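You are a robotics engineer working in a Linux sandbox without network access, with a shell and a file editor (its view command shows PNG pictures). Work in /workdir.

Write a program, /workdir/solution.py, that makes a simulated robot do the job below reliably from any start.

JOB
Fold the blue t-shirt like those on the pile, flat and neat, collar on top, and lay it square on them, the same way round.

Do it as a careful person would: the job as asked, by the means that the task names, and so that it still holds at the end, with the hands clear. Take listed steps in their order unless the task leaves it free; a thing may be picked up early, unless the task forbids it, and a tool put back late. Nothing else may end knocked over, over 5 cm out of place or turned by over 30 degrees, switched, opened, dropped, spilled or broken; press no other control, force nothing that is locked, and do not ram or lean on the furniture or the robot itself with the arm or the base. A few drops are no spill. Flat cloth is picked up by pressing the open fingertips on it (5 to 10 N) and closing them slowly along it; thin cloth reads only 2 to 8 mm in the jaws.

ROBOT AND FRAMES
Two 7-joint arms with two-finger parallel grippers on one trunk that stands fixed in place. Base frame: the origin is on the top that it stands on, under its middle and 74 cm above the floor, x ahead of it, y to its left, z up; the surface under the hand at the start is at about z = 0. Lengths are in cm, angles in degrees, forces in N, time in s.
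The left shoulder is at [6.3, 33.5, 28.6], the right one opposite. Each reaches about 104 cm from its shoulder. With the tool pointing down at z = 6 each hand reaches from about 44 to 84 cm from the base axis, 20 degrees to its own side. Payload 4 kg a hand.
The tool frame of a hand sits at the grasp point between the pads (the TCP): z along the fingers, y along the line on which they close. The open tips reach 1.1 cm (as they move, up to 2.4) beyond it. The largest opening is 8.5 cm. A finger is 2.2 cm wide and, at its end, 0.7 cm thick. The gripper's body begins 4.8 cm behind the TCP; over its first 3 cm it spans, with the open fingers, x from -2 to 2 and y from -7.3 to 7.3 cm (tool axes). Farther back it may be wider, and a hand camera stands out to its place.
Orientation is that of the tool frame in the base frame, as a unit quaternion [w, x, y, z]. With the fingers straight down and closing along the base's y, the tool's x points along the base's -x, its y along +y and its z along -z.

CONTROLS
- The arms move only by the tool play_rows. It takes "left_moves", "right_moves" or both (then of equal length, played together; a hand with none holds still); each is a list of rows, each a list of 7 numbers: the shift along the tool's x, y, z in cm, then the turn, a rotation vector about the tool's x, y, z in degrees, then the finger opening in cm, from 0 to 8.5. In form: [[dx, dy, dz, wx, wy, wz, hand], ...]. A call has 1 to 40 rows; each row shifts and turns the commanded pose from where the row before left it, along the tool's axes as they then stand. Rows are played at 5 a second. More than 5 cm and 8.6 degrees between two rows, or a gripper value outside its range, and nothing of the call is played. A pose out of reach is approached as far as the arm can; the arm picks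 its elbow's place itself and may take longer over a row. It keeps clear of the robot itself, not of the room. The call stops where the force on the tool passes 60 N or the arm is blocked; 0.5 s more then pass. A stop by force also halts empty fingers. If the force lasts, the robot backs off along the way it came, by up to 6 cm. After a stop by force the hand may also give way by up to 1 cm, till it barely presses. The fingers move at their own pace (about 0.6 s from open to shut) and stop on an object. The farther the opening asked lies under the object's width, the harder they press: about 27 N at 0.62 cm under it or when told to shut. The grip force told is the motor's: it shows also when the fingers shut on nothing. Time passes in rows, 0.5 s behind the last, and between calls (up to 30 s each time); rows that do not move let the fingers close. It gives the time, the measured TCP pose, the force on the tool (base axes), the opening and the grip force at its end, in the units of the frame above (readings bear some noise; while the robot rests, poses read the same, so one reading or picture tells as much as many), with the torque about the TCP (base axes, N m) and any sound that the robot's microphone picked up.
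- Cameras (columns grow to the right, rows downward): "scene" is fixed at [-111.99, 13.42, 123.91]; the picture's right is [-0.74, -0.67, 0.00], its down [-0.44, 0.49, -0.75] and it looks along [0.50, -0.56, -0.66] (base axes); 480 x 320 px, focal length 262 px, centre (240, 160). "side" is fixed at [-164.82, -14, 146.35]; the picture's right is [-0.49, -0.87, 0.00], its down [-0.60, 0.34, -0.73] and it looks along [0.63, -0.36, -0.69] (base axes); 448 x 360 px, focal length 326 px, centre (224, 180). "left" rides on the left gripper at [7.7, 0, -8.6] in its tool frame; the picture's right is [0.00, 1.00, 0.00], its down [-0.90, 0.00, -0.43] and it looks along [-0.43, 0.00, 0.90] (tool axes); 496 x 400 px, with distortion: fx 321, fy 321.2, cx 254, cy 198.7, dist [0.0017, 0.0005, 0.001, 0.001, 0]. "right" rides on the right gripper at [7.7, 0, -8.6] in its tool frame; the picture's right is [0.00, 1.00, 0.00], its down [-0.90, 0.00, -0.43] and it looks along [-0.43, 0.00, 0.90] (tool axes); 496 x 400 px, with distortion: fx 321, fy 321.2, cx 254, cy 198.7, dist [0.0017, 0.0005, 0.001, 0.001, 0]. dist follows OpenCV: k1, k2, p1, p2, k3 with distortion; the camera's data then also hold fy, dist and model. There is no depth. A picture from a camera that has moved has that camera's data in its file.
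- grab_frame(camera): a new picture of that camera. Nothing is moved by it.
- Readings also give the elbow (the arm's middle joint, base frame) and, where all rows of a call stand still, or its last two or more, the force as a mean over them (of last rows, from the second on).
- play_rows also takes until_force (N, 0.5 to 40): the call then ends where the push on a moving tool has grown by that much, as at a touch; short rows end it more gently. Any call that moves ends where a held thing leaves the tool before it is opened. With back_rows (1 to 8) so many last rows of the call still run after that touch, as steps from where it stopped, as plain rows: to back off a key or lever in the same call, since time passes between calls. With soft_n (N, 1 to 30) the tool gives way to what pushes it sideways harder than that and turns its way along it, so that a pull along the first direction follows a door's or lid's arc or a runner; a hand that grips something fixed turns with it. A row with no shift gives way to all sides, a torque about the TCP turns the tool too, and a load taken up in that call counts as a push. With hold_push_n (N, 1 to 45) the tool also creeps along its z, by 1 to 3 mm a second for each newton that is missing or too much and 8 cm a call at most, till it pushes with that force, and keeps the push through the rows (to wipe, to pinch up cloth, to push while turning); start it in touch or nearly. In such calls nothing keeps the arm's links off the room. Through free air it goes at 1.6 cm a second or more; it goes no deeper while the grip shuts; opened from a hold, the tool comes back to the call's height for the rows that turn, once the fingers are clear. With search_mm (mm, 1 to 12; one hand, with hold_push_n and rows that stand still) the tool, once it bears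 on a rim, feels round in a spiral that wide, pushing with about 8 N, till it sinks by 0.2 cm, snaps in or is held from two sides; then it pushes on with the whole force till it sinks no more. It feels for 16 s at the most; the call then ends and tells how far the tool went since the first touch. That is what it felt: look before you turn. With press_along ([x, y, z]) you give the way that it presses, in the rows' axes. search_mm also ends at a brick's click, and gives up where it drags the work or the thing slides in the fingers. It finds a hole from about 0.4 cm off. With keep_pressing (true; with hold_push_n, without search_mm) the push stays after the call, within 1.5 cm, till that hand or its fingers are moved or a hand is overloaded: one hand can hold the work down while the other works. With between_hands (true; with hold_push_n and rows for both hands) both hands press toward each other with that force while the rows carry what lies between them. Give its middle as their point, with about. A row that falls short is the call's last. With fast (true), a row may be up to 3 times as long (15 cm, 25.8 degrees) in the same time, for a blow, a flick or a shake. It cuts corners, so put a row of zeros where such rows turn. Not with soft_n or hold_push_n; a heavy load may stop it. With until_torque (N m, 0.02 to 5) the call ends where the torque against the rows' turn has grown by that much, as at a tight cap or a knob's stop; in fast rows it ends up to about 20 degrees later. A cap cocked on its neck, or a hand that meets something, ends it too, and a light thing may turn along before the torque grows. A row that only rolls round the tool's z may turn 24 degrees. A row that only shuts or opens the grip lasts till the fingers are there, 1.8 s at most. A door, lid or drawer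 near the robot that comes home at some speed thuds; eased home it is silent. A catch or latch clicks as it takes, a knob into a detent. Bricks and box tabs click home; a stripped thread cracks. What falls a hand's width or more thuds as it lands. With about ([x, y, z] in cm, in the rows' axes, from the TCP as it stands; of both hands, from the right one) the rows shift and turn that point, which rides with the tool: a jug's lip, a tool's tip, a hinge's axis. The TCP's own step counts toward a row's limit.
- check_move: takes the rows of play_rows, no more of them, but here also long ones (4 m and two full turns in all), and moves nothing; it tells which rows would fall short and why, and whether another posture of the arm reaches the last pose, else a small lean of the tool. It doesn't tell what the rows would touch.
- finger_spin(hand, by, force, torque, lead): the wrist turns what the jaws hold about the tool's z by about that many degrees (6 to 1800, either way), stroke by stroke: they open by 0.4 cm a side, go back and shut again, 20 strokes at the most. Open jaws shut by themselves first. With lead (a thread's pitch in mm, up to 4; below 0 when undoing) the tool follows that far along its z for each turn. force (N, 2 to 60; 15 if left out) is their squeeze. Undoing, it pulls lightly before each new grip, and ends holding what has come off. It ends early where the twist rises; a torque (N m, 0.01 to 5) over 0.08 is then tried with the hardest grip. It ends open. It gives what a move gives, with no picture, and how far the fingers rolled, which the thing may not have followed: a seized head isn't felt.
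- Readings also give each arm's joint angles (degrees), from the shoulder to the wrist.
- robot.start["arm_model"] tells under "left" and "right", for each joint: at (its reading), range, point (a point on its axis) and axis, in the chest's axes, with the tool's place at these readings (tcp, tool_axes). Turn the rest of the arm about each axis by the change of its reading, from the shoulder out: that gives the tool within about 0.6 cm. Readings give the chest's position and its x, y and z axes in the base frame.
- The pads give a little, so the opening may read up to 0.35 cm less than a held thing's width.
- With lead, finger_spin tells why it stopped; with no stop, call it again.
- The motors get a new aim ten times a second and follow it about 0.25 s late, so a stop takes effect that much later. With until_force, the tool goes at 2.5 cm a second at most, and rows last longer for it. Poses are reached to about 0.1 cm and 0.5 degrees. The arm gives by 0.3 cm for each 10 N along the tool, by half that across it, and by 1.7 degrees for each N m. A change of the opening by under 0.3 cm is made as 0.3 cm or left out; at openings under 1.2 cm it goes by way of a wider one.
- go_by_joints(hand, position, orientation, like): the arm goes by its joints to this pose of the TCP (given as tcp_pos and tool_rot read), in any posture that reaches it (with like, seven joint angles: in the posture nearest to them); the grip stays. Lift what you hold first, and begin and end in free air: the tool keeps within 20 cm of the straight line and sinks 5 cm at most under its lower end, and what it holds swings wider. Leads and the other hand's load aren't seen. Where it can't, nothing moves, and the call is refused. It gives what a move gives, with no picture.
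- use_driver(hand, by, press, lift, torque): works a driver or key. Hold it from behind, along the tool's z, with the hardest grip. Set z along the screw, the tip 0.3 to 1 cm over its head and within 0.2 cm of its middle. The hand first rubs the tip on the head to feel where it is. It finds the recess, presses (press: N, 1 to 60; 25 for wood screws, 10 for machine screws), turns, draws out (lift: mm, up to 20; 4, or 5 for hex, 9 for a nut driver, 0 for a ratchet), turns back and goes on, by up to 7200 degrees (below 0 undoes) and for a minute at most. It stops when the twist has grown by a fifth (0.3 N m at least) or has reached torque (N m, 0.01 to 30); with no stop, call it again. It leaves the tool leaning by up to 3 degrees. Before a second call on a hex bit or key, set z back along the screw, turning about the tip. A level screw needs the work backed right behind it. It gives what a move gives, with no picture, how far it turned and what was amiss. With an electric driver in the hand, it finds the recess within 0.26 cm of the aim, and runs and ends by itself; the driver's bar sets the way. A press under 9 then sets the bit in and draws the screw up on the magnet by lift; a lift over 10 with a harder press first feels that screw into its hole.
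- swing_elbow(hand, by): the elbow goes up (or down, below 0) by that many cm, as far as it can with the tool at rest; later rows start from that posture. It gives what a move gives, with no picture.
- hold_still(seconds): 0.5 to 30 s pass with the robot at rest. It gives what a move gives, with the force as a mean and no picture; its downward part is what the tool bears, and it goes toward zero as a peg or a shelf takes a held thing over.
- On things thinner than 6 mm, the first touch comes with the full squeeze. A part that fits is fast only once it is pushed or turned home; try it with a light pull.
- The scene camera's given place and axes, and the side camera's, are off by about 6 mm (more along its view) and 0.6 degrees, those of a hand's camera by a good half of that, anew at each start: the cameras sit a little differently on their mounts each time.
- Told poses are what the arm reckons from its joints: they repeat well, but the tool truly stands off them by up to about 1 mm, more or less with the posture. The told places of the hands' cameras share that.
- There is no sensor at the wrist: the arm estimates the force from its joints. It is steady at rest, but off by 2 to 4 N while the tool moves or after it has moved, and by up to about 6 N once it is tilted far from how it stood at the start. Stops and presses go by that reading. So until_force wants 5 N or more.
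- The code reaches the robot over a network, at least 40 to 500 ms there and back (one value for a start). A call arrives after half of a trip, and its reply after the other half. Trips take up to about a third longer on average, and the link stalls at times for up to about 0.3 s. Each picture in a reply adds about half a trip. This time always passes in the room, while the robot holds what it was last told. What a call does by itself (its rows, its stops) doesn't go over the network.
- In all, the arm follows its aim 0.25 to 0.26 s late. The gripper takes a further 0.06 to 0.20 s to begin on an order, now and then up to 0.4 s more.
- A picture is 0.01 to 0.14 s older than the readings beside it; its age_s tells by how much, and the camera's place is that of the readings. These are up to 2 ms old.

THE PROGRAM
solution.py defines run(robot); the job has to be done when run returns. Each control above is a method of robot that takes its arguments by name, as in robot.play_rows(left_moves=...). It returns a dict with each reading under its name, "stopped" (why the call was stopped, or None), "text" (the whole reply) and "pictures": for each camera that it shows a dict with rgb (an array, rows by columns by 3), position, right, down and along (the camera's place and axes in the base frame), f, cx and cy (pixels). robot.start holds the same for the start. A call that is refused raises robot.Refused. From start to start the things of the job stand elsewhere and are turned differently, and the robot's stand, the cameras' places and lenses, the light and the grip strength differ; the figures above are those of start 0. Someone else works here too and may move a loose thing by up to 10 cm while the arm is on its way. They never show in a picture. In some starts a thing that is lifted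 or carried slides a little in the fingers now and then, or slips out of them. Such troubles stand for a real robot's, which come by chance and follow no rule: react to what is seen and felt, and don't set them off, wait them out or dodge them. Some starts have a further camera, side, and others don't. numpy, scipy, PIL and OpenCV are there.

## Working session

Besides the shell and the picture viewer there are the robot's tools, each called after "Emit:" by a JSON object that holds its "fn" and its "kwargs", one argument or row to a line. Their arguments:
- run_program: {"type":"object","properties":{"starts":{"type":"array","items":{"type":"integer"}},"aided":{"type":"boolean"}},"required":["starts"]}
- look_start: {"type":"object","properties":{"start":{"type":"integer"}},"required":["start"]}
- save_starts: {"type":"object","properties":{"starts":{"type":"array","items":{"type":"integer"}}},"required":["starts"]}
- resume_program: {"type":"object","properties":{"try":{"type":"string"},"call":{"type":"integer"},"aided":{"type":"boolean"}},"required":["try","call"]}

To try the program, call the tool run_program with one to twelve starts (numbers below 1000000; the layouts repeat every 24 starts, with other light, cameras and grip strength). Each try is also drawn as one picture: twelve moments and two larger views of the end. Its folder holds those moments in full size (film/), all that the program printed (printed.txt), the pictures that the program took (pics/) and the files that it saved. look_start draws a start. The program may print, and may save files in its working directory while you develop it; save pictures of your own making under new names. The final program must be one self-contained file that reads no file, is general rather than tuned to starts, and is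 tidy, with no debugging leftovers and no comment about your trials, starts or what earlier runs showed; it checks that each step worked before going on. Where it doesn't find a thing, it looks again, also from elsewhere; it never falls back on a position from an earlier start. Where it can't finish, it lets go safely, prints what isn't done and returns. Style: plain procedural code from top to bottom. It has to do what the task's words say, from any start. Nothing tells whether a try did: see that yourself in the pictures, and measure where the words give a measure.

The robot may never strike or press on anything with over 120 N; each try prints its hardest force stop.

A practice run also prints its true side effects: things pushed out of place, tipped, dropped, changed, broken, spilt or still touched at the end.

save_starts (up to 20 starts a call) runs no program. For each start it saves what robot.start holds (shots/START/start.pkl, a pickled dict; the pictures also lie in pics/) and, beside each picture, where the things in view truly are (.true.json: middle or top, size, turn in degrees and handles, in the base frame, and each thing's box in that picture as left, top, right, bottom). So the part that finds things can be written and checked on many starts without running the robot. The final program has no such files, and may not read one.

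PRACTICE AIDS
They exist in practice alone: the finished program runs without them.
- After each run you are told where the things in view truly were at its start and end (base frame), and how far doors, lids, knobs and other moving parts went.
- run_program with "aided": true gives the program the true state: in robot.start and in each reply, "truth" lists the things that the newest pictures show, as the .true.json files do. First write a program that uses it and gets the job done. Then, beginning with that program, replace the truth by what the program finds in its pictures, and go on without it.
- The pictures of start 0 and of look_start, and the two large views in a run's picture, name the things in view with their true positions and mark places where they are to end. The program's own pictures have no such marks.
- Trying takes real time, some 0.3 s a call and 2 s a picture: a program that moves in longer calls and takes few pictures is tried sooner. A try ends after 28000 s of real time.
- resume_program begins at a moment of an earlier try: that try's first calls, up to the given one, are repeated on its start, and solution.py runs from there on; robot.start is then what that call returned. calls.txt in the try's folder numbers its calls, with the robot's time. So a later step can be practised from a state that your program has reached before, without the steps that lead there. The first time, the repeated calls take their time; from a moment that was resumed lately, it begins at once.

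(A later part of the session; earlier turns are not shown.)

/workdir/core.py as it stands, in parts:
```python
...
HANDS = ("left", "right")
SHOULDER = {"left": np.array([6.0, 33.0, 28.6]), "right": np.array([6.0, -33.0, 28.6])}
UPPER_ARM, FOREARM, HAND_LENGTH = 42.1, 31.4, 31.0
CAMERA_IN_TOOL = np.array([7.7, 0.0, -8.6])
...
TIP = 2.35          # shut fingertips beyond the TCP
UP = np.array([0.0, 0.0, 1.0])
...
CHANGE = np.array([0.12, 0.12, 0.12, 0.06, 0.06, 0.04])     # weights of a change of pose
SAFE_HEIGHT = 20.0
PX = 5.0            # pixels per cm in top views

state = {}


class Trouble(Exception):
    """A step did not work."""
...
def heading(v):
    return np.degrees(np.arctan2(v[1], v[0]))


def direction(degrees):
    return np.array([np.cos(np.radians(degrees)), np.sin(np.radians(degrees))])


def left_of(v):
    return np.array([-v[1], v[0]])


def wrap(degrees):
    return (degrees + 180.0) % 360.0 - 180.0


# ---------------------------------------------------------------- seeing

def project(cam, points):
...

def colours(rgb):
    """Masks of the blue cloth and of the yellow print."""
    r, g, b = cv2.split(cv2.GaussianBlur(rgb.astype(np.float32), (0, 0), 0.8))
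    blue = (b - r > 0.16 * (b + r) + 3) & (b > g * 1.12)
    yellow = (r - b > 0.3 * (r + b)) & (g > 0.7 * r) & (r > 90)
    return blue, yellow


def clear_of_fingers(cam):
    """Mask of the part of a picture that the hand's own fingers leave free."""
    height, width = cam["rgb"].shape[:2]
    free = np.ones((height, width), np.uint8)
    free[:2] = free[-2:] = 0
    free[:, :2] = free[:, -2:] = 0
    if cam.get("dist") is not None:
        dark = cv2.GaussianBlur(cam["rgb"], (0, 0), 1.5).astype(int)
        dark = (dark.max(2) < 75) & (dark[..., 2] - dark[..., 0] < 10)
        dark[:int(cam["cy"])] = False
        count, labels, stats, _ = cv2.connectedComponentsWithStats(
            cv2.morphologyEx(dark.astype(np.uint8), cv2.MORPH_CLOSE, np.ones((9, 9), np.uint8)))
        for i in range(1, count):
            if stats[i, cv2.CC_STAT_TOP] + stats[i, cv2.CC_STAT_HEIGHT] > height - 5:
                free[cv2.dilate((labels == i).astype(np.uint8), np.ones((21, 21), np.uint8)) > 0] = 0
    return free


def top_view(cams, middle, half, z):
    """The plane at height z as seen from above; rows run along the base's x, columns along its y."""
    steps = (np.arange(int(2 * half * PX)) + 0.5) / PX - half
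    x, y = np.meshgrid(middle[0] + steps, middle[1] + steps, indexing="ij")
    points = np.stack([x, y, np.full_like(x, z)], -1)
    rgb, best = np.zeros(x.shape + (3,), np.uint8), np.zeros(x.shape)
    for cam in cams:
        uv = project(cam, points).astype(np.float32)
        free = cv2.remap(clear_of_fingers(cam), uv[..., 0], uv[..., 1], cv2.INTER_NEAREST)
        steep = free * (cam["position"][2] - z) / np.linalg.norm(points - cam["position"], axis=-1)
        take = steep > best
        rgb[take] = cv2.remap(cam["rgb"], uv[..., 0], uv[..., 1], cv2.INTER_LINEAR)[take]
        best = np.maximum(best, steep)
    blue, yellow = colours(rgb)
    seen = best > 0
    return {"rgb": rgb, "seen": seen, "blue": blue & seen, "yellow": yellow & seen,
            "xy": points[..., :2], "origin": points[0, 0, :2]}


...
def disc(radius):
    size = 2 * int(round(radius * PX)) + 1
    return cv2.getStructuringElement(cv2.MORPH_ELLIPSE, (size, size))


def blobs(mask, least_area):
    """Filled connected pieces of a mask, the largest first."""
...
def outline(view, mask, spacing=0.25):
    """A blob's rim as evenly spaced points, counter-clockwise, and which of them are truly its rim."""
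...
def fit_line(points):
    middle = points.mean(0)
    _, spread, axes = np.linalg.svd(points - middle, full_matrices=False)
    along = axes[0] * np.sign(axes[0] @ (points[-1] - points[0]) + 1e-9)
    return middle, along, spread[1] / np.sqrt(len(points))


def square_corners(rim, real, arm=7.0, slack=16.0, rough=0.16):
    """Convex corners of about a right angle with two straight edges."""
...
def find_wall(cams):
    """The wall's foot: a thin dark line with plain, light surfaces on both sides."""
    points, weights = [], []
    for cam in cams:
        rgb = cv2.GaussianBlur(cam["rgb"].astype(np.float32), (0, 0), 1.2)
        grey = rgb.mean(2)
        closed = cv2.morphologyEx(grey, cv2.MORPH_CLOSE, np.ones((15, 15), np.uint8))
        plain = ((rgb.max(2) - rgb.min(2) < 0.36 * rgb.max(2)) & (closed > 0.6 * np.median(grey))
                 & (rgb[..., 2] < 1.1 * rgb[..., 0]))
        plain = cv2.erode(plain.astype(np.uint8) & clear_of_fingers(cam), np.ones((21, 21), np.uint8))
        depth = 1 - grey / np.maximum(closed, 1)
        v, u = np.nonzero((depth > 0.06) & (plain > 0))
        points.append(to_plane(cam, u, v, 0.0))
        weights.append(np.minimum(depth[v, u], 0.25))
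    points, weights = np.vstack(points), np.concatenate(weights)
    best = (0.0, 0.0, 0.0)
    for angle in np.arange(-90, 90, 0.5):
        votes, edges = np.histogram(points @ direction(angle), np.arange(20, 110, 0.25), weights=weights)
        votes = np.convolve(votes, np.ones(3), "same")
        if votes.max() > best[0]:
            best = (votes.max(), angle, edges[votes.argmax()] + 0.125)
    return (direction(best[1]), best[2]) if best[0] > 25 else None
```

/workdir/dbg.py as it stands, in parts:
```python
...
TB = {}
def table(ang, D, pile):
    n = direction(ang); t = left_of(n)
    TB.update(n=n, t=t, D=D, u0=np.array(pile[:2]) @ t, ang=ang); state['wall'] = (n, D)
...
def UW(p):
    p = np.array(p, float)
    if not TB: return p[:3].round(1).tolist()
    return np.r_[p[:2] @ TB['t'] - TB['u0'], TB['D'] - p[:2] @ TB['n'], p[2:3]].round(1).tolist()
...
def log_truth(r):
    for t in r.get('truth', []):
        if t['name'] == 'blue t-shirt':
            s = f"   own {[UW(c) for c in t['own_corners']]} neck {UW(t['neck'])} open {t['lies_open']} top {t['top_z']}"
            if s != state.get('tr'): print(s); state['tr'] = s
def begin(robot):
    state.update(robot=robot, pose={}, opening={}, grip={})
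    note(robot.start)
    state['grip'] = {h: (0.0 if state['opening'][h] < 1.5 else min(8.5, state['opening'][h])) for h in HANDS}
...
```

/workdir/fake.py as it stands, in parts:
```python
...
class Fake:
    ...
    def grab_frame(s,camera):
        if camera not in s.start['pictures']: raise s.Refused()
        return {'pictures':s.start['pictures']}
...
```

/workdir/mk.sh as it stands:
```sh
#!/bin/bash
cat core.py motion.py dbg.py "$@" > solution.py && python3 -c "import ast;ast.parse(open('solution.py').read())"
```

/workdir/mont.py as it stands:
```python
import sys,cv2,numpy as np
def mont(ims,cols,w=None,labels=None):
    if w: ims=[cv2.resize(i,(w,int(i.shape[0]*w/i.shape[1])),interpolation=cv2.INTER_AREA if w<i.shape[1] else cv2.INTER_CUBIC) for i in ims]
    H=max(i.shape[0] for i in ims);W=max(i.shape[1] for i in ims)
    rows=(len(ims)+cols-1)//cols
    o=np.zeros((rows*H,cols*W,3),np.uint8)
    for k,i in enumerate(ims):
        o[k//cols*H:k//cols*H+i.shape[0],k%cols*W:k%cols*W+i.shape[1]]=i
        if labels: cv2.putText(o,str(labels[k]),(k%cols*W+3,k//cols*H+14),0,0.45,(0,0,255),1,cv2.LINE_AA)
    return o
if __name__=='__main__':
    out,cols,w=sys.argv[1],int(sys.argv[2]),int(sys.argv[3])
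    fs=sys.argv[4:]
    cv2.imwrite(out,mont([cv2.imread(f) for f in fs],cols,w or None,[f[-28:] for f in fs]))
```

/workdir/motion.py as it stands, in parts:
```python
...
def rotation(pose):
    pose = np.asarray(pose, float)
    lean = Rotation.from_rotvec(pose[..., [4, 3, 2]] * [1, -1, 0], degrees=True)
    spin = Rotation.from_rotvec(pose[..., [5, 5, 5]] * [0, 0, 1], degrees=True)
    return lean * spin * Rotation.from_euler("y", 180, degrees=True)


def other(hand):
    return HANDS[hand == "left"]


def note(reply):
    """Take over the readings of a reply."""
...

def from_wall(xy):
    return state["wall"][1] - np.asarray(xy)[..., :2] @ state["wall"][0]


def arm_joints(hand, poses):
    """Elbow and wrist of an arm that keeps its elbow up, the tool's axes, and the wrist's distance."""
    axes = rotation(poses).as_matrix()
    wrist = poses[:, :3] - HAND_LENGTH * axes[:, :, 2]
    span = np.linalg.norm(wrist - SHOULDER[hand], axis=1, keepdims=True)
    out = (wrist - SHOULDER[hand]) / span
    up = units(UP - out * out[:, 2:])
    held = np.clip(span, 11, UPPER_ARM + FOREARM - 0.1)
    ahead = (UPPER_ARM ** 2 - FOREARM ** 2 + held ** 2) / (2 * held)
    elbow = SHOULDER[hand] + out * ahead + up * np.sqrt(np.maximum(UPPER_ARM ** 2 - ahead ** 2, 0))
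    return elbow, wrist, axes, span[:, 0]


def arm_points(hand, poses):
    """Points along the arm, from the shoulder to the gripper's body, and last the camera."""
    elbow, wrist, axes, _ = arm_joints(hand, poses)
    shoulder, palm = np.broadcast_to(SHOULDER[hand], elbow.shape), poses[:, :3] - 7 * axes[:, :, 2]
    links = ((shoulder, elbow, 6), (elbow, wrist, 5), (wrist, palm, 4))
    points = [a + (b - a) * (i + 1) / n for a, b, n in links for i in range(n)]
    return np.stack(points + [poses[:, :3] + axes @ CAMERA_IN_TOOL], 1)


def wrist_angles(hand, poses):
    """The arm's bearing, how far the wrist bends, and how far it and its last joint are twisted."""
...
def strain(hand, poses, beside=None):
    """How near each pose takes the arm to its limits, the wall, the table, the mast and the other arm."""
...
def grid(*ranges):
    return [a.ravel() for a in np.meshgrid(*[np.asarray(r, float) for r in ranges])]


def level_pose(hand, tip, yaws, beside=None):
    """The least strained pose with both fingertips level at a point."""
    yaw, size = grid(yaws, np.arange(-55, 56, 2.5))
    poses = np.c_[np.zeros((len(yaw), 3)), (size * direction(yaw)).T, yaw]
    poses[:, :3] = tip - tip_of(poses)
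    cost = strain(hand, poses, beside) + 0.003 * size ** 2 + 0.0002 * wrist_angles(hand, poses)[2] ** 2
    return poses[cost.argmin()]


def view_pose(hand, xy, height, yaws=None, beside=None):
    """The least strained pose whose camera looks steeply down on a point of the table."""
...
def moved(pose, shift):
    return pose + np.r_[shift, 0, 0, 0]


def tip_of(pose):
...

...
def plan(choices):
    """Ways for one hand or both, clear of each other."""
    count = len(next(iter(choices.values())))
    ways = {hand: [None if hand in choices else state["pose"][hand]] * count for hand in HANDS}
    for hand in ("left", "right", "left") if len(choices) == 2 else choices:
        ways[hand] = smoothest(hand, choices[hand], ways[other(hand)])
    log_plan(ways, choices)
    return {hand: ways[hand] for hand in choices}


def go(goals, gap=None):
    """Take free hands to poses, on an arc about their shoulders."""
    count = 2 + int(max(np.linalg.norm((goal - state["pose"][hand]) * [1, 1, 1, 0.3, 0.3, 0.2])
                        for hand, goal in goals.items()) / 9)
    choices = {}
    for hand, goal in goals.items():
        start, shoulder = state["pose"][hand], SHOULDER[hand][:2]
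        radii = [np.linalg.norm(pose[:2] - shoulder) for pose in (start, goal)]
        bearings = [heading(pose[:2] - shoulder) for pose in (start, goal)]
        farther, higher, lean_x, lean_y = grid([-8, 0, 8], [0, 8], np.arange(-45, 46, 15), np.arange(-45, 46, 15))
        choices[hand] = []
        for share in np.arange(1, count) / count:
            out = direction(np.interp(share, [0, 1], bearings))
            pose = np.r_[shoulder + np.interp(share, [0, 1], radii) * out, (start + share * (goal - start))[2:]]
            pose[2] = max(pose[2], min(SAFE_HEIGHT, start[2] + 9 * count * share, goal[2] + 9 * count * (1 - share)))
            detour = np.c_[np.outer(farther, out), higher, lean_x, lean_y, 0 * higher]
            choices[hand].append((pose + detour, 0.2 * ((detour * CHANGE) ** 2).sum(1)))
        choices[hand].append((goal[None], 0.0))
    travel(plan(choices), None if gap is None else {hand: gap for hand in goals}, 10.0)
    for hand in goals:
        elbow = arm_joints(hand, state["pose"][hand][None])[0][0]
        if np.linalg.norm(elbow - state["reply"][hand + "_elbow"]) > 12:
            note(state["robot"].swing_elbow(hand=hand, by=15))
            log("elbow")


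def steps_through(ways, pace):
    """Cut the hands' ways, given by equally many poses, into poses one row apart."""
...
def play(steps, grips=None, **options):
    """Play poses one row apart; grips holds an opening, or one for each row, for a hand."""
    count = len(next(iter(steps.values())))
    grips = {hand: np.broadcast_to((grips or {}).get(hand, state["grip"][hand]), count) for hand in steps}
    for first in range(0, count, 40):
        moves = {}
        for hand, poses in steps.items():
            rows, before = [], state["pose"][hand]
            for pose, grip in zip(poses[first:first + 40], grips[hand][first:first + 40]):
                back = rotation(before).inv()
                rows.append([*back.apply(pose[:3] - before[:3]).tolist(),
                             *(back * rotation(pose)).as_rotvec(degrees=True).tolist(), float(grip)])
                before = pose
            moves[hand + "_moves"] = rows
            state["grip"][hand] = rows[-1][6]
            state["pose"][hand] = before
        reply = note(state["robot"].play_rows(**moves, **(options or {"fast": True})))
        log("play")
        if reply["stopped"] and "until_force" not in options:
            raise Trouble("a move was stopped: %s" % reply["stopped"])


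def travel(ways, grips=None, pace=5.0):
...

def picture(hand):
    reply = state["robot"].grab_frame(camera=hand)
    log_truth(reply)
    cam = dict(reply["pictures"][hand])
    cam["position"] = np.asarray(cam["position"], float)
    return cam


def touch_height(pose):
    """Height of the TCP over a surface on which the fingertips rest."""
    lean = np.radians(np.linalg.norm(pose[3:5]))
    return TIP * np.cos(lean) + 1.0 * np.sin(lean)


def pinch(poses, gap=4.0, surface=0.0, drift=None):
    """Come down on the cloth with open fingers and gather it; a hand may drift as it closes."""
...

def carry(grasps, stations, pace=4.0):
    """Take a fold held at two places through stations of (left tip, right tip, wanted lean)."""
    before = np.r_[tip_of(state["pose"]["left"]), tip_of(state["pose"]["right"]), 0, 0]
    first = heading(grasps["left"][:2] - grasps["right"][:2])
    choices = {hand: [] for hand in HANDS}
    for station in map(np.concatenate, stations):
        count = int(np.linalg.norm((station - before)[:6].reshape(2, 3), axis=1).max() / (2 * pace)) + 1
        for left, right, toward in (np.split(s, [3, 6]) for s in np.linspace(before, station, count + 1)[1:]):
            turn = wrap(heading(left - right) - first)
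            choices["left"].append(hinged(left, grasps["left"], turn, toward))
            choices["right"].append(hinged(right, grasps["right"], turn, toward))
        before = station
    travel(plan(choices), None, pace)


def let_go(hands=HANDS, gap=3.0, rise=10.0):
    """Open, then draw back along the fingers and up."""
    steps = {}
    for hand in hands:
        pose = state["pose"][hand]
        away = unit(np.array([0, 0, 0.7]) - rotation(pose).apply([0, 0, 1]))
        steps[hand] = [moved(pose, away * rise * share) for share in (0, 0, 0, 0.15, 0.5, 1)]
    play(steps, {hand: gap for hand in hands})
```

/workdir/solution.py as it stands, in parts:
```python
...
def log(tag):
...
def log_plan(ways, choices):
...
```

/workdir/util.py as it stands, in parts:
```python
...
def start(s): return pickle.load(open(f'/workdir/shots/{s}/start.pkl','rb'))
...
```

```bash
cd /workdir
cat > t4.py <<'E'
from util import *
import core as C
from scipy.spatial.transform import Rotation as R
ims=[]
for s in range(0,28):
    P=start(s)['pictures'];row=[]
    for h in ('left','right'):
        c=P[h];im=c['rgb'].astype(float);r,g,b=im[:240].reshape(-1,3).T
        plain=(np.ptp(im[:240].reshape(-1,3),axis=1)<0.3*r)&(r>b)&(r>70)
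        tab=np.median(im[:240].reshape(-1,3)[plain],0)
        bl=C.colours(c['rgb'])[0];bl=cv2.erode(bl.astype(np.uint8),np.ones((7,7)))>0
        sh=np.median(im[bl],0) if bl.sum()>300 else np.zeros(3)
        q=sh/tab
        row.append(f"{tab.astype(int)} sh {sh.astype(int)} rel {q.round(2)} hue {(q[1]-q[0])/(q[2]-q[0]+1e-6):.2f} f{c['f']:.0f}")
    print(s,*row)
print({k:v for k,v in c.items() if k!='rgb'})
print(start(0).keys())
E
python3 t4.py
```

```text
0 [139 141 127] sh [41 60 96] rel [0.29 0.43 0.76] hue 0.28 f321 [165 154 136] sh [ 58  77 123] rel [0.35 0.5  0.9 ] hue 0.27 f321
1 [164 156 132] sh [39 50 71] rel [0.24 0.32 0.54] hue 0.28 f321 [145 140 121] sh [ 51  72 113] rel [0.35 0.51 0.93] hue 0.28 f321
2 [157 154 141] sh [43 58 93] rel [0.27 0.38 0.66] hue 0.27 f321 [177 165 150] sh [ 65  86 140] rel [0.37 0.52 0.93] hue 0.27 f321
3 [145 135 114] sh [0 0 0] rel [0. 0. 0.] hue 0.00 f321 [141 130 105] sh [0 0 0] rel [0. 0. 0.] hue 0.00 f321
4 [175 168 147] sh [ 49  65 102] rel [0.28 0.39 0.69] hue 0.26 f321 [183 172 153] sh [ 66  87 133] rel [0.36 0.51 0.87] hue 0.29 f321
5 [157 150 132] sh [42 56 90] rel [0.27 0.37 0.68] hue 0.26 f321 [145 140 122] sh [ 52  73 116] rel [0.36 0.52 0.95] hue 0.27 f321
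6 [145 152 135] sh [ 44  65 105] rel [0.3  0.43 0.78] hue 0.26 f321 [169 158 134] sh [ 61  82 124] rel [0.36 0.52 0.93] hue 0.28 f321
7 [157 148 135] sh [0 0 0] rel [0. 0. 0.] hue 0.00 f321 [139 132 129] sh [ 53  71 113] rel [0.38 0.54 0.88] hue 0.32 f321
8 [106 105  93] sh [0 0 0] rel [0. 0. 0.] hue 0.00 f321 [142 134 119] sh [ 43  61 100] rel [0.3  0.46 0.84] hue 0.28 f321
9 [161 149 126] sh [36 46 68] rel [0.22 0.31 0.54] hue 0.27 f321 [191 175 149] sh [ 71  92 138] rel [0.37 0.53 0.93] hue 0.28 f321
10 [164 157 135] sh [48 61 91] rel [0.29 0.39 0.67] hue 0.25 f321 [155 149 130] sh [ 52  73 116] rel [0.34 0.49 0.89] hue 0.28 f321
11 [170 152 128] sh [50 62 96] rel [0.29 0.41 0.75] hue 0.25 f321 [137 135 122] sh [ 46  65 106] rel [0.34 0.48 0.87] hue 0.27 f321
12 [192 185 162] sh [ 60  80 125] rel [0.31 0.43 0.77] hue 0.26 f321 [144 125 113] sh [ 55  67 100] rel [0.38 0.54 0.88] hue 0.31 f321
13 [166 148 122] sh [50 62 94] rel [0.3  0.42 0.77] hue 0.25 f321 [167 152 129] sh [ 62  82 125] rel [0.37 0.54 0.97] hue 0.28 f321
14 [144 140 124] sh [39 53 82] rel [0.27 0.38 0.66] hue 0.28 f321 [159 146 124] sh [ 55  72 109] rel [0.35 0.49 0.88] hue 0.28 f321
15 [133 133 118] sh [37 50 79] rel [0.28 0.38 0.67] hue 0.25 f321 [172 160 138] sh [ 59  80 126] rel [0.34 0.5  0.91] hue 0.28 f321
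16 [147 139 127] sh [45 60 97] rel [0.31 0.43 0.76] hue 0.27 f321 [139 131 118] sh [ 47  63 104] rel [0.34 0.48 0.88] hue 0.26 f321
17 [130 121 105] sh [41 51 75] rel [0.32 0.42 0.71] hue 0.27 f321 [141 133 113] sh [46 63 97] rel [0.33 0.47 0.86] hue 0.28 f321
18 [177 172 153] sh [ 57  76 118] rel [0.32 0.44 0.77] hue 0.27 f321 [195 171 143] sh [ 73  91 135] rel [0.37 0.53 0.94] hue 0.28 f321
19 [139 130 109] sh [47 62 92] rel [0.34 0.48 0.84] hue 0.27 f321 [152 141 124] sh [ 55  72 107] rel [0.36 0.51 0.86] hue 0.30 f321
20 [148 140 117] sh [46 61 94] rel [0.31 0.44 0.8 ] hue 0.25 f321 [142 133 111] sh [44 60 92] rel [0.31 0.45 0.83] hue 0.27 f321
21 [128 120  99] sh [28 36 54] rel [0.22 0.3  0.55] hue 0.25 f321 [148 137 114] sh [47 64 97] rel [0.32 0.47 0.85] hue 0.28 f321
22 [160 149 126] sh [ 53  69 101] rel [0.33 0.46 0.8 ] hue 0.28 f321 [172 161 144] sh [ 69  90 134] rel [0.4  0.56 0.93] hue 0.30 f321
23 [193 170 144] sh [ 58  69 100] rel [0.3  0.41 0.69] hue 0.27 f321 [187 188 166] sh [ 69  98 154] rel [0.37 0.52 0.93] hue 0.27 f321
24 [146 135 114] sh [44 57 88] rel [0.3  0.42 0.77] hue 0.26 f321 [156 148 127] sh [ 57  78 122] rel [0.37 0.53 0.96] hue 0.27 f321
25 [131 126 114] sh [0 0 0] rel [0. 0. 0.] hue 0.00 f321 [126 130 122] sh [ 40  62 108] rel [0.32 0.48 0.89] hue 0.28 f321
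26 [152 149 136] sh [42 56 91] rel [0.28 0.38 0.67] hue 0.25 f321 [186 181 165] sh [ 70  97 156] rel [0.38 0.54 0.95] hue 0.28 f321
27 [138 143 128] sh [35 51 81] rel [0.25 0.36 0.63] hue 0.27 f321 [165 157 137] sh [ 54  75 116] rel [0.33 0.48 0.85] hue 0.29 f321
{'position': array([ 33.46, -63.07,  39.84]), 'right': array([-0.0023,  1.    , -0.0013]), 'down': array([0.9032, 0.0026, 0.4291]), 'along': array([ 4.291e-01, -2.000e-04, -9.032e-01]), 'f': 321.0, 'cx': 254.0, 'cy': 198.7, 'fy': 321.2, 'dist': array([0.0017, 0.0005, 0.001 , 0.001 , 0.    ]), 'model': 'radial', 'age_s': 0.03}
dict_keys(['stopped', 'text', 't', 'left_tcp_pos', 'left_tool_rot', 'left_ft_force', 'left_ft_torque', 'left_opening', 'left_grip_force', 'left_joint angles', 'left_elbow', 'right_tcp_pos', 'right_tool_rot', 'right_ft_force', 'right_ft_torque', 'right_opening', 'right_grip_force', 'right_joint angles', 'right_elbow', 'chest position', 'chest axes', 'pictures', 'arm_model'])
```

```bash
cd /workdir && cp core.py core_old.py && python3 - <<'E'
import re
s=open('core.py').read()
a=s.index('def colours(rgb)');b=s.index('def top_view(')
s=s[:a]+'''def table_colour(rgb):
    pixels = rgb.reshape(-1, 3).astype(float)
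    plain = (np.ptp(pixels, axis=1) < 0.35 * pixels[:, 0]) & (pixels[:, 0] > pixels[:, 2]) & (pixels[:, 0] > 70)
    return np.median(pixels[plain], 0) if plain.sum() > 500 else np.array([155.0, 148.0, 130.0])


def colours(rgb):
    """Masks of the shirts' blue and of the yellow print, in a picture whose table is grey."""
    r, g, b = cv2.split(cv2.GaussianBlur(rgb.astype(np.float32), (0, 0), 0.8))
    blue = b - r > 0.2 * (b + r) + 3
    greener = cv2.GaussianBlur(blue * (g - r - 0.38 * (b - r)), (0, 0), 3) > 0.5
    return blue & ~greener, (r - b > 0.25 * (r + b)) & (g > 0.7 * r) & (r > 80)


'''+s[b:]
s=s.replace('clear_of_fingers(cam)','cam["free"]')
s=s.replace('''        plain = ((rgb.max(2) - rgb.min(2) < 0.36 * rgb.max(2)) & (closed > 0.6 * np.median(grey))
                 & (rgb[..., 2] < 1.1 * rgb[..., 0]))''','''        plain = ((rgb.max(2) - rgb.min(2) < 0.26 * rgb.max(2)) & (closed > 0.6 * np.median(grey))
                 & (rgb[..., 2] < 1.28 * rgb[..., 0]))''')
open('core.py','w').write(s)
s=open('motion.py').read()
a=s.index('def picture(hand)');b=s.index('def touch_height(')
s=s[:a]+'''def prepared(hand, reply):
    """A hand's picture with the table turned grey, and a mask of what the robot itself leaves free."""
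    cam = dict(reply["pictures"][hand])
    white = state["white"].setdefault(hand, table_colour(cam["rgb"]))
    cam["rgb"] = np.clip(cam["rgb"] * (140 / white), 0, 255).astype(np.uint8)
    cam["position"] = np.asarray(cam["position"], float)
    free = np.zeros(cam["rgb"].shape[:2], np.uint8)
    free[2:-2, 2:-2] = 1
    pose, half = state["pose"][hand], state["opening"][hand] / 2
    end = TIP + 0.4 - 0.06 * half ** 2
    for side in (-1, 1):
        finger = [(x, side * y, z) for x in (-1.4, 1.4)
                  for y, z in ((half - 0.3, end), (half + 1.2, end), (half - 0.3, -4.5), (half + 4.2, -4.5))]
        corners = project(cam, pose[:3] + rotation(pose).apply(finger))
        cv2.fillConvexPoly(free, cv2.convexHull(corners.astype(np.int32)), 0)
    links = [(np.zeros(3), 100 * UP, 3.0)]
    for arm in HANDS:
        elbow, at_now = np.array(state["reply"][arm + "_elbow"]), state["pose"][arm]
        links += [(SHOULDER[arm] * [1, 1, 0], SHOULDER[arm], 5.5), (SHOULDER[arm], elbow, 6.0)]
        if arm != hand:
            wrist, palm, camera = at_now[:3] + rotation(at_now).apply(
                [[0, 0, -HAND_LENGTH], [0, 0, -7], CAMERA_IN_TOOL])
            links += [(elbow, wrist, 6.0), (wrist, palm, 6.0), (palm, camera, 4.0), (palm, at_now[:3], 4.0)]
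    for start, stop, radius in links:
        points = np.linspace(start, stop, 25)
        for (u, v), depth in zip(project(cam, points), (points - cam["position"]) @ cam["along"]):
            if depth > 8:
                cv2.circle(free, (int(u), int(v)), int(cam["f"] * radius / depth), 0, -1)
    cam["free"] = free
    return cam


def picture(hand):
    cam = prepared(hand, state["robot"].grab_frame(camera=hand))
    keep(cam)  # dbg
    return cam


'''+s[b:]
s=s.replace('    log_plan(ways, choices)\n','    log_plan(ways, choices)  # dbg\n').replace('log("elbow")\n','log("elbow")  # dbg\n').replace('log("play")\n','log("play")  # dbg\n')
open('motion.py','w').write(s)
E
cat > t5.py <<'E'
import sys;from util import *
import solution as S
ims=[]
for s in range(28):
    st=start(s);S.state.update(pose={},opening={},white={});S.note(st)
    cams=[S.prepared(h,st) for h in S.HANDS]
    w=S.find_wall(cams);print(s,None if w is None else (round(S.heading(w[0]),1),w[1]),LAY[s%24]['a'])
    if s in (0,1,7,8):
      for c in cams:
        im=c['rgb'][...,::-1].copy();im[cv2.Canny(c['free']*255,50,100)>0]=(0,0,255);im[cv2.Canny(S.colours(c['rgb'])[0].astype(np.uint8)*255,50,100)>0]=(0,255,0);ims.append(im)
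cv2.imwrite('v/a.png',mont(ims,4,400))
E
./mk.sh && python3 t5.py
```

```text
0 (np.float64(45.0), np.float64(44.875)) 44.5
1 (np.float64(0.0), np.float64(64.875)) -0.5
2 (np.float64(45.0), np.float64(44.625)) 45.0
3 (np.float64(0.0), np.float64(64.875)) -0.25
4 (np.float64(45.5), np.float64(45.125)) 45.25
5 (np.float64(45.0), np.float64(44.125)) 45.0
6 (np.float64(45.0), np.float64(45.375)) 45.25
7 (np.float64(44.5), np.float64(44.875)) 44.75
8 (np.float64(0.0), np.float64(64.625)) 0.0
9 (np.float64(45.0), np.float64(44.375)) 45.25
10 (np.float64(0.0), np.float64(65.125)) -0.25
11 (np.float64(44.5), np.float64(45.375)) 44.75
12 (np.float64(45.0), np.float64(44.375)) 45.25
13 (np.float64(45.0), np.float64(44.625)) 45.0
14 (np.float64(45.0), np.float64(44.875)) 45.25
15 (np.float64(0.5), np.float64(64.125)) 0.0
16 (np.float64(45.0), np.float64(45.375)) 45.0
17 (np.float64(0.0), np.float64(64.875)) 0.0
18 (np.float64(45.0), np.float64(44.375)) 45.0
19 (np.float64(44.5), np.float64(44.875)) 44.75
20 (np.float64(0.5), np.float64(63.875)) 0.5
21 (np.float64(1.0), np.float64(64.375)) 0.5
22 (np.float64(45.0), np.float64(44.375)) 44.75
23 (np.float64(45.5), np.float64(44.375)) 45.25
24 (np.float64(45.0), np.float64(44.625)) 44.5
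25 (np.float64(0.5), np.float64(64.875)) -0.5
26 (np.float64(45.0), np.float64(44.875)) 45.0
27 (np.float64(-0.5), np.float64(65.375)) -0.25
```

View /workdir/v/a.png

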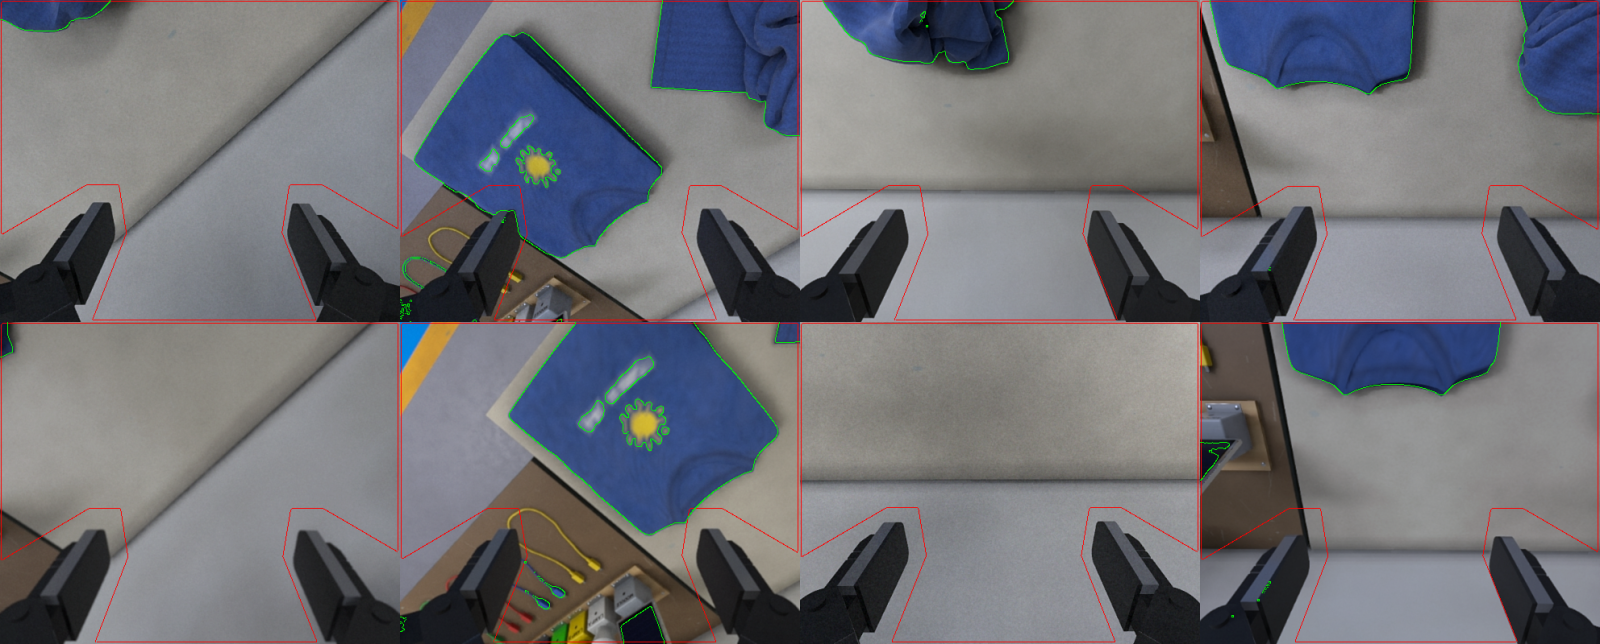

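```bash
cd /workdir && python3 - <<'E'
s=open('motion.py').read()
s=s.replace("end = TIP + 0.4 - 0.06 * half ** 2","end = TIP + 0.1 - 0.07 * half ** 2").replace("for x in (-1.4, 1.4)","for x in (-1.3, 1.3)")
s=s.replace('''def from_wall(xy):
    return state["wall"][1] - np.asarray(xy)[..., :2] @ state["wall"][0]


''','')
a=s.index('def carry(');b=s.index('def let_go(')
s=s[:a]+'''def loose(tip, grasp, turn, toward):
    """Poses, with their costs, of a hand that holds a corner, which bends any way."""
    lean_x, lean_y, twist = grid(*[np.arange(-75, 76, 15)] * 3)
    poses = np.c_[np.zeros((len(twist), 3)), lean_x, lean_y, grasp[5] + turn + twist]
    poses[:, :3] = tip - tip_of(poses)
    cost = 0.0005 * ((lean_x - toward[0]) ** 2 + (lean_y - toward[1]) ** 2 + twist ** 2)
    allowed = np.hypot(lean_x, lean_y) < 85
    return poses[allowed], cost[allowed]


def carry(grasps, stations, pace=4.0, holding=hinged):
    """Take cloth held at two places through stations of (left tip, right tip, wanted lean)."""
    before = np.r_[tip_of(state["pose"]["left"]), tip_of(state["pose"]["right"]), 0, 0]
    first = heading(grasps["left"][:2] - grasps["right"][:2])
    turn = np.mean([state["pose"][hand][5] - grasps[hand][5] for hand in HANDS])
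    choices = {hand: [] for hand in HANDS}
    for station in map(np.concatenate, stations):
        count = int(np.linalg.norm((station - before)[:6].reshape(2, 3), axis=1).max() / (2 * pace)) + 1
        for left, right, toward in (np.split(s, [3, 6]) for s in np.linspace(before, station, count + 1)[1:]):
            turn += wrap(heading(left - right) - first - turn)
            choices["left"].append(holding(left, grasps["left"], turn, toward))
            choices["right"].append(holding(right, grasps["right"], turn, toward))
        before = station
    travel(plan(choices), None, pace)


'''+s[b:]
s=s.replace('''def level_pose(hand, tip, yaws, beside=None):
    """The least strained pose with both fingertips level at a point."""''','''def level_pose(hand, tip, yaws, beside=None, twist=0.0):
    """The least strained pose with both fingertips level at a point, with the wrist twisted about so far."""''')
s=s.replace('''    cost = strain(hand, poses, beside) + 0.003 * size ** 2 + 0.0002 * wrist_angles(hand, poses)[2] ** 2
''','''    cost = strain(hand, poses, beside) + 0.003 * size ** 2 + 0.0004 * (wrist_angles(hand, poses)[2] - twist) ** 2
''')
open('motion.py','w').write(s)

s=open('core.py').read()
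s=s.replace('''# ---------------------------------------------------------------- seeing
''','''def from_wall(xy):
    return state["wall"][1] - np.asarray(xy)[..., :2] @ state["wall"][0]


def along_wall(xy):
    return np.asarray(xy)[..., :2] @ left_of(state["wall"][0])


def spot(along, out, *height):
    """The point so far to the left of the robot, along the wall, and so far out from the wall."""
    normal, distance = state["wall"]
    return np.r_[along * left_of(normal) + (distance - out) * normal, height]


# A shirt's frame is its origin and the direction from its collar down; x runs across it, to the left.

def place(frame, x, y, *height):
    return np.r_[frame[0] - x * left_of(frame[1]) + y * frame[1], height]


def local(frame, xy):
    return (np.asarray(xy)[..., :2] - frame[0]) @ np.c_[-left_of(frame[1]), frame[1]]


# ---------------------------------------------------------------- seeing
''')
s+='''

def find_prints(view):
    """Frames of the prints in view, with the cloth around each: a sun, with lettering below it."""
    found = []
    for cloth in blobs(view["blue"], 300):
        inner = cv2.erode(cloth.astype(np.uint8), disc(1.0)) > 0
        discs = cv2.morphologyEx((view["yellow"] & inner).astype(np.uint8), cv2.MORPH_OPEN, disc(0.8))
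        for sun in blobs(discs, 6):
            centre = view["xy"][sun].mean(0)
            away = np.linalg.norm(view["xy"] - centre, axis=-1)
            ring = inner & view["seen"] & (away > 5.4) & (away < 12.5)
            red = view["rgb"][..., 0]
            letters = view["xy"][ring & ~view["yellow"] & (red > 1.5 * np.median(red[ring]))]
            if len(letters) > 6 * PX * PX:
                middle, along, _ = fit_line(letters)
                down = left_of(along) * np.sign(left_of(along) @ (middle - centre))
                found.append(((centre, down), cloth))
    return found


def edge_line(along, across):
    """Offset and slope of a straight edge, from points of which a few may stray."""
    if len(along) < 24:
        return None
    half = len(along) // 2
    order = np.argsort(along)
    a, b = order[:half], order[-half:]
    slope = np.median((across[b] - across[a]) / np.maximum(along[b] - along[a], 1e-3))
    return np.median(across - slope * along), slope


def collar_height(x, y):
    """Where the collar's two tips lie along a shirt, from rim points in its print's frame."""
    tips = [y[(side * x > 3) & (side * x < 11) & (y < -10) & (y > -25)] for side in (-1, 1)]
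    return None if min(map(len, tips)) < 12 else np.mean([tip.min() for tip in tips])


def folded_shape(view, frame, cloth):
    """Frame at the collar, width and length of a folded shirt that is seen whole."""
    rim, real = outline(view, cloth)
    for _ in range(2):
        x, y = local(frame, rim[real]).T
        near = (np.abs(x) < 10) & (y > 9) & (y < 25)
        end = edge_line(x[near], y[near])
        if end is None:
            return None
        frame = (frame[0], direction(heading(frame[1]) + np.degrees(np.arctan(end[1]))))
    x, y = local(frame, rim[real]).T
    sides = [x[(side * x > 8) & (side * x < 19) & (y > -10) & (y < end[0] - 3)] for side in (-1, 1)]
    collar = collar_height(x, y)
    if collar is None or min(map(len, sides)) < 40:
        return None
    right, left = map(np.median, sides)
    return {"frame": (place(frame, (left + right) / 2, collar), frame[1]), "sun": frame[0],
            "width": left - right, "length": end[0] - collar}
'''
open('core.py','w').write(s)

s=open('dbg.py').read()
s+='''
import pickle, os
NK = [0]
def keep(cam):
    NK[0] += 1
    pickle.dump((cam, dict(state['pose']), state.get('wall')), open(f'cam{NK[0]:02d}.pkl', 'wb'))
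    print('   cam', NK[0])
def truth_table(robot):
    tr = robot.start.get('truth')
    if not tr: return
    pile = max((t for t in tr if t['name'].startswith('folded')), key=lambda t: t['centre'][2], default=None)
    if pile: print('   true pile', UW(pile['centre']), pile['yaw'] + 90 - TB['ang'])
def anchor(xy):
    w = state['wall']; table(heading(w[0]), w[1], xy); state['wall'] = w
    print('   R', UW(SHOULDER['right']), 'pole', UW([0, 0]), 'L', UW(SHOULDER['left']))
def film(*cams):
    for c in cams or ('scene',):
        try: log_truth(state['robot'].grab_frame(camera=c))
        except state['robot'].Refused: pass
def show(tag, *xs):
    def f(x):
        if isinstance(x, dict): return {k: f(v) for k, v in x.items() if k not in ('cloth', 'view')}
        if isinstance(x, tuple) and len(x) == 2 and np.shape(x[0]) == (2,): return ('F', UW(x[0]), round(float(wrap(heading(-x[1]) - heading(state['wall'][0]))), 1))
        if isinstance(x, (list, tuple)): return [f(v) for v in x]
        if isinstance(x, np.ndarray): return UW(x) if x.ndim == 1 else x.round(1).tolist()
        return round(float(x), 2) if isinstance(x, (float, np.floating)) else x
    print('   *', tag, *[f(x) for x in xs], flush=True)
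'''
s=s.replace("state.update(robot=robot, pose={}, opening={}, grip={})","state.update(robot=robot, pose={}, opening={}, grip={}, white={})")
open('dbg.py','w').write(s)
E
cat > job.py <<'E'


# ---------------------------------------------------------------- the job

def look(targets, height=52.0):
    """Bring hand cameras over points of the table and take their pictures."""
    goals = dict(state["pose"])
    for hand, xy in targets.items():
        waits = other(hand) in targets and goals[other(hand)] is state["pose"][other(hand)]
        goals[hand] = view_pose(hand, xy, height, None, None if waits else goals[other(hand)])
    go({hand: goals[hand] for hand in targets}, 8.5)
    return [picture(hand) for hand in targets]


def locate_wall():
    cams = [prepared(hand, state["reply"]) for hand in HANDS]
    for shift, lean in ((8, 0), (6, 20), (0, 20)):
        state["wall"] = find_wall(cams)
        if state["wall"]:
            return cams
        travel({hand: [state["pose"][hand] + [-shift, 0, shift, lean, 0, 0]] for hand in HANDS})
        cams += [picture(hand) for hand in HANDS]
    raise Trouble("the wall behind the table was not found")


def pile_in(cams, near, half, top):
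    view = top_view(cams, near, half, top - 0.8)
    shapes = [folded_shape(view, *found) for found in find_prints(view)]
    return min(filter(None, shapes), key=lambda shape: np.linalg.norm(shape["sun"] - near), default=None)


def on_pile(xy, margin):
    pile = state["pile"]
    offset = np.abs(local(pile["frame"], xy) - [0, pile["length"] / 2])
    return (offset < np.array([pile["width"], pile["length"]]) / 2 + margin).all(-1)


def unfolded_cloth(view):
    """The pieces of blue cloth that lie on the table apart from the pile."""
    out = from_wall(view["xy"])
    return blobs(view["blue"] & ~on_pile(view["xy"], 2.0) & (out > 0) & (out < TABLE_DEPTH), 60)


def locate_pile(cams):
    """Search along the table for the pile, measure it from above and feel its height."""
    for left, right in ((-35, -75), (-10, -50), (15, -100)):
        cams += look({"left": spot(left, 36), "right": spot(right, 44)})
        found = find_prints(top_view(cams, spot(-45, 35), 85, 3.0))
        for frame, cloth in sorted(found, key=lambda item: item[1].sum()):
            close = look({"right": frame[0]}, 54.0)
            state["pile"] = pile_in(close, frame[0], 35, 3.0)
            if state["pile"]:
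                anchor(place(state["pile"]["frame"], 0, state["pile"]["length"] / 2))  # dbg
                touch = level_pose("right", np.r_[state["pile"]["sun"], 12], [state["pose"]["right"][5]])
                go({"right": touch}, 0.0)
                play(steps_through({"right": [moved(touch, [0, 0, -11.5])]}, 0.5), until_force=6)
                state["top"] = state["pose"]["right"][2] - touch_height(touch)
                travel({"right": [touch]})
                state["pile"] = pile_in(close, frame[0], 35, state["top"]) or state["pile"]
                show("pile", state["pile"], state["top"])  # dbg
                return cams + close
    raise Trouble("the pile was not found")


def corners_in(cams, near, half):
    view = top_view(cams, near, half, 0.2)
    return [corner for cloth in unfolded_cloth(view) for corner in square_corners(*outline(view, cloth))]


def locate_hem(cams):
    """The hem's two corners, for the left hand the one on the right and the other way round."""
    view = top_view(cams, spot(-30, 35), 85, 2.0)
    pieces = unfolded_cloth(view)
    near = view["xy"][pieces[0]].mean(0) if pieces else spot(0, 35)
    for along, out, height in ((0, 3, 54), (-10, 8, 48), (10, 8, 48), (0, -8, 54)):
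        cam = look({"left": near + spot(along, out) - spot(0, 0)}, height)
        corners = corners_in(cam, near, 45)
        show("corners", [(c["tip"], c["flaw"]) for c in corners])  # dbg
        pairs = [(a, b) for a in corners for b in corners if 24 < along_wall(b["tip"] - a["tip"])
                 and np.linalg.norm(b["tip"] - a["tip"]) < 52]
        if pairs:
            return dict(zip(HANDS, min(pairs, key=lambda pair: sum(
                corner["flaw"] - 0.05 * from_wall(corner["tip"]) for corner in pair))))
    raise Trouble("the hem's corners were not found")


def holds(hand):
    return state["opening"][hand] > 0.1


def corner_grasp(hand, corner, beside):
    """A grasp just inside a corner, from which the wrist can turn half way round."""
    tip = np.r_[corner["tip"] + 2.8 * (corner["back"] + corner["ahead"]), 0]
    return level_pose(hand, tip, np.arange(-120, 400, 10), beside, 100.0)


def take_corner(hand, corner):
    for _ in range(4):
        beside = state["pose"][other(hand)]
        grasp = corner_grasp(hand, corner, beside)
        go({hand: level_pose(hand, tip_of(grasp) + 13 * UP, [grasp[5]], beside)}, 8.5)
        seen = corners_in([picture(hand)], corner["tip"], 25)
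        if not seen:
            seen = corners_in(look({hand: corner["tip"]}, 42.0), corner["tip"], 25)
            corner = min(seen, key=lambda c: np.linalg.norm(c["tip"] - corner["tip"]), default=corner)
            continue
        before, corner = corner, min(seen, key=lambda c: np.linalg.norm(c["tip"] - corner["tip"]))
        show("corner", corner["tip"], before["tip"])  # dbg
        if np.linalg.norm(corner["tip"] - before["tip"]) < 3:
            grasp[:2] += corner["tip"] - before["tip"]
            pinch({hand: grasp})
            if holds(hand):
                return grasp
            let_go([hand])
    raise Trouble("a corner of the hem was not picked up")


def easiest(hand, choice, beside=None):
    """The least strained of some poses with their costs, and its strain."""
    strains = strain(hand, choice[0], beside)
    best = (strains + choice[1]).argmin()
    return choice[0][best], strains[best]


def lay_place():
    """Where along the wall the shirt can be spread out, clear of the pile and of the robot."""
    def cost(along):
        clash = sum(max(0.0, 31 - abs(along_wall(foot) - along)) ** 2
                    for foot in (np.zeros(2), *SHOULDER.values()) if from_wall(foot) < 54)
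        for hand, x, out in (("left", 21.5, 47), ("right", -21.5, 47), ("right", 14, 34), ("left", 14, 10)):
            upright = np.r_[0, 0, 0, 0, 0, heading(spot(along + x, out) - SHOULDER[hand][:2]) + 180]
            poses, leaning = loose(spot(along + x, out, 3), upright, 0, LEVEL)
            clash += (strain(hand, poses) + 6 * leaning).min()
        return clash + 0.3 * max(0.0, first + 40 - along) ** 2 + 0.05 * along

    first = along_wall(state["pile"]["sun"])
    return min(first + np.arange(24, 70, 2.0), key=cost)


def spread_out(hem):
    """Take the hem's corners crosswise, turn the shirt round, hang it out and lay it on its back."""
    pile = state["pile"]
    go({"right": view_pose("right", pile["sun"] - 8 * left_of(state["wall"][0]), 54.0)})
    grasps = {"left": take_corner("left", hem["left"])}
    pivot = hem["right"]["tip"]
    arm = grasps["left"][:2] - pivot
    wanted = corner_grasp("right", hem["right"], None)
    waits = []
    for turn in range(15, 91, 15):
        tip = np.r_[pivot + 0.85 * np.linalg.norm(arm) * direction(heading(arm) + turn), 10 + turn / 10]
        waits.append(loose(tip, grasps["left"], turn, LEVEL))
        if easiest("left", waits[-1], moved(wanted, [0, 0, 8]))[1] < 2:
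            break
    show("wait", turn)  # dbg
    waits[-1] = (waits[-1][0], waits[-1][1] + strain("left", waits[-1][0], moved(wanted, [0, 0, 8])))
    travel(plan({"left": [(moved(state["pose"]["left"], [0, 0, 4])[None], 0.0)] + waits}))
    grasps["right"] = take_corner("right", hem["right"])
    film()  # dbg

    centre = lay_place()
    show("centre", spot(centre, 0))  # dbg
    left, right = (tip_of(state["pose"][hand]) for hand in HANDS)
    bearing = heading(state["wall"][0]) + wrap(heading(left - right) - heading(state["wall"][0]))
    stations = [(left + 4 * UP, right + 10 * UP, LEVEL)]
    for share in np.arange(1, 7) / 6:
        middle = (1 - share) * (left + right)[:2] / 2 + share * spot(centre, 24)
        half = (16 + 5 * share) * direction(bearing + share * (heading(left_of(state["wall"][0])) - bearing))
        height = 14 + 44 * share
        stations.append((np.r_[middle + half, height], np.r_[middle - half, height], LEVEL))

    def level(out, height):
        return spot(centre + 21.5, out, height), spot(centre - 21.5, out, height), LEVEL

    carry(grasps, stations + [level(14, 80)], 5.0, loose)
    film("scene", "side")  # dbg
    carry(grasps, [level(*point) for point in ((7, 77), (6, 68), (46, 25), (47, 17), (47, 4))], 5.0, loose)
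    let_go()
    return centre


def shirt_frame(near):
    """Look at the shirt that lies open: its frame at the collar, and its rim in that frame."""
    for along, out in ((0, 0), (-8, 5), (8, 5)):
        aside = np.r_[spot(along_wall(near) + 32, 20, 38), 0, 0, state["pose"]["left"][5]]
        aside[5] = heading(aside[:2] - SHOULDER["left"][:2]) + 180
        goal = view_pose("right", near + spot(along, out) - spot(0, 0), 56.0, heading(state["wall"][0]) + np.array([-180, 0, 180, 360]), aside)
        go({"left": aside, "right": goal}, 8.5)
        view = top_view([picture("right")], near, 45, 0.6)
        for frame, cloth in find_prints(view):
            rim, real = outline(view, cloth)
            collar = collar_height(*local(frame, rim[real]).T)
            if collar is not None and not on_pile(frame[0], 0):
                show("shirt", frame, collar)  # dbg
                frame = (place(frame, 0, collar), frame[1])
                return frame, local(frame, rim[real & ~on_pile(rim, 2.5)])
    raise Trouble("the shirt does not lie open with its print up")


def take_fold(left, right):
    """Pinch a ridge along the line through two points of the cloth."""
    grasps = {}
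    for hand, xy in zip(HANDS, (left, right)):
        yaws = heading(left - right) + np.arange(-360, 541, 180)
        grasps[hand] = level_pose(hand, np.r_[xy, 0], yaws, grasps.get("left"))
    go({hand: moved(grasps[hand], [0, 0, 9]) for hand in HANDS}, 4.0)
    pinch(grasps)
    return grasps


def fold_hem_under(frame):
    line = state["pile"]["length"] - 2.0

    def level(y, height, lean=0):
        return place(frame, 20, y, height), place(frame, -20, y, height), -lean * frame[1]

    grasps = take_fold(place(frame, 20, line), place(frame, -20, line))
    carry(grasps, [level(line - 1.5, 4), level(line - 12.5, 17), level(6, 32)])
    film()  # dbg
    carry(grasps, [level(6, 30), level(line - 14.5, 16), level(line - 3.5, 5, 20), level(line, 1, 30)], 3.5)
    let_go()


def roll_onto_pile(frame, rim):
    pile, top = state["pile"], state["top"]
    length = np.median(rim[(np.abs(rim[:, 0]) < 14) & (rim[:, 1] > 25), 1])
    half = pile["width"] / 2 - 0.5
    rows, shift = (7.5, length - 4.0), (pile["length"] - length) / 2 + 0.5
    show("length", length, half)  # dbg
    grasps = take_fold(*[place(frame, half, y) for y in rows])

    def here(x, height):
        return *[place(frame, x, y, height) for y in rows], LEVEL

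    def there(x, height, lean=0):
        return *[place(pile["frame"], x, y + shift, top + height) for y in rows], lean * left_of(pile["frame"][1])

    def limit(height):
        return next(x for x in np.arange(-20, 40, 0.25)
                    if np.linalg.norm(there(x, height)[0] - SHOULDER["left"]) < REACH)

    offset = max(0.0, limit(37) + 5)
    show("offset", offset, limit(50), limit(37), limit(25))  # dbg
    beside = local(frame, place(pile["frame"], half, 0))[0]
    carry(grasps, [here(half - 2, 5), here(half - 8, 20), here(half - 12, top + 51), here(beside, top + 51),
                   there(offset + 9, 50.5)], 5.0)
    film("scene", "side")  # dbg
    far = max(limit(26), offset - 12)
    carry(grasps, [there(offset + 7, 48), there(offset - 5, 37), there(far, 28), there(far, offset + half - far)], 3.5)
    film("scene", "side")  # dbg
    carry(grasps, [there(offset + half - 3.5, 4.5, 20), there(offset + half, 1.5, 30)], 3.5)
    let_go()


def run(robot):
    state.update(robot=robot, pose={}, opening={}, white={}, grip={hand: 8.5 for hand in HANDS})
    note(robot.start)
    cams = locate_pile(locate_wall())
    truth_table(robot)  # dbg
    hem = locate_hem(cams)
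    if STOP == 0: return  # dbg
    centre = spread_out(hem)
    frame, _ = shirt_frame(spot(centre, 24))
    film()  # dbg
    if STOP == 1: return  # dbg
    fold_hem_under(frame)
    frame, rim = shirt_frame(place(frame, 0, 20))
    film()  # dbg
    roll_onto_pile(frame, rim)
    go({"left": np.r_[spot(centre + 20, 25, 35), 0, 0, state["pose"]["left"][5]]})  # dbg
    look({"right": state["pile"]["sun"]}, 56.0)
    film("scene", "side")  # dbg
E
python3 - <<'E'
s=open('/workdir/core.py').read()
s=s.replace("SAFE_HEIGHT = 20.0\n","SAFE_HEIGHT = 20.0\nREACH = 103.8       # of the fingertips from the shoulder\nLEVEL = np.zeros(2)\nTABLE_DEPTH = 68.0\n")
open('/workdir/core.py','w').write(s)
E
echo "STOP = 0" > opt.py; ./mk.sh opt.py job.py && python3 t5.py | head -3
```

```text
0 (np.float64(45.0), np.float64(44.875)) 44.5
1 (np.float64(0.0), np.float64(64.875)) -0.5
2 (np.float64(45.0), np.float64(44.625)) 45.0
```

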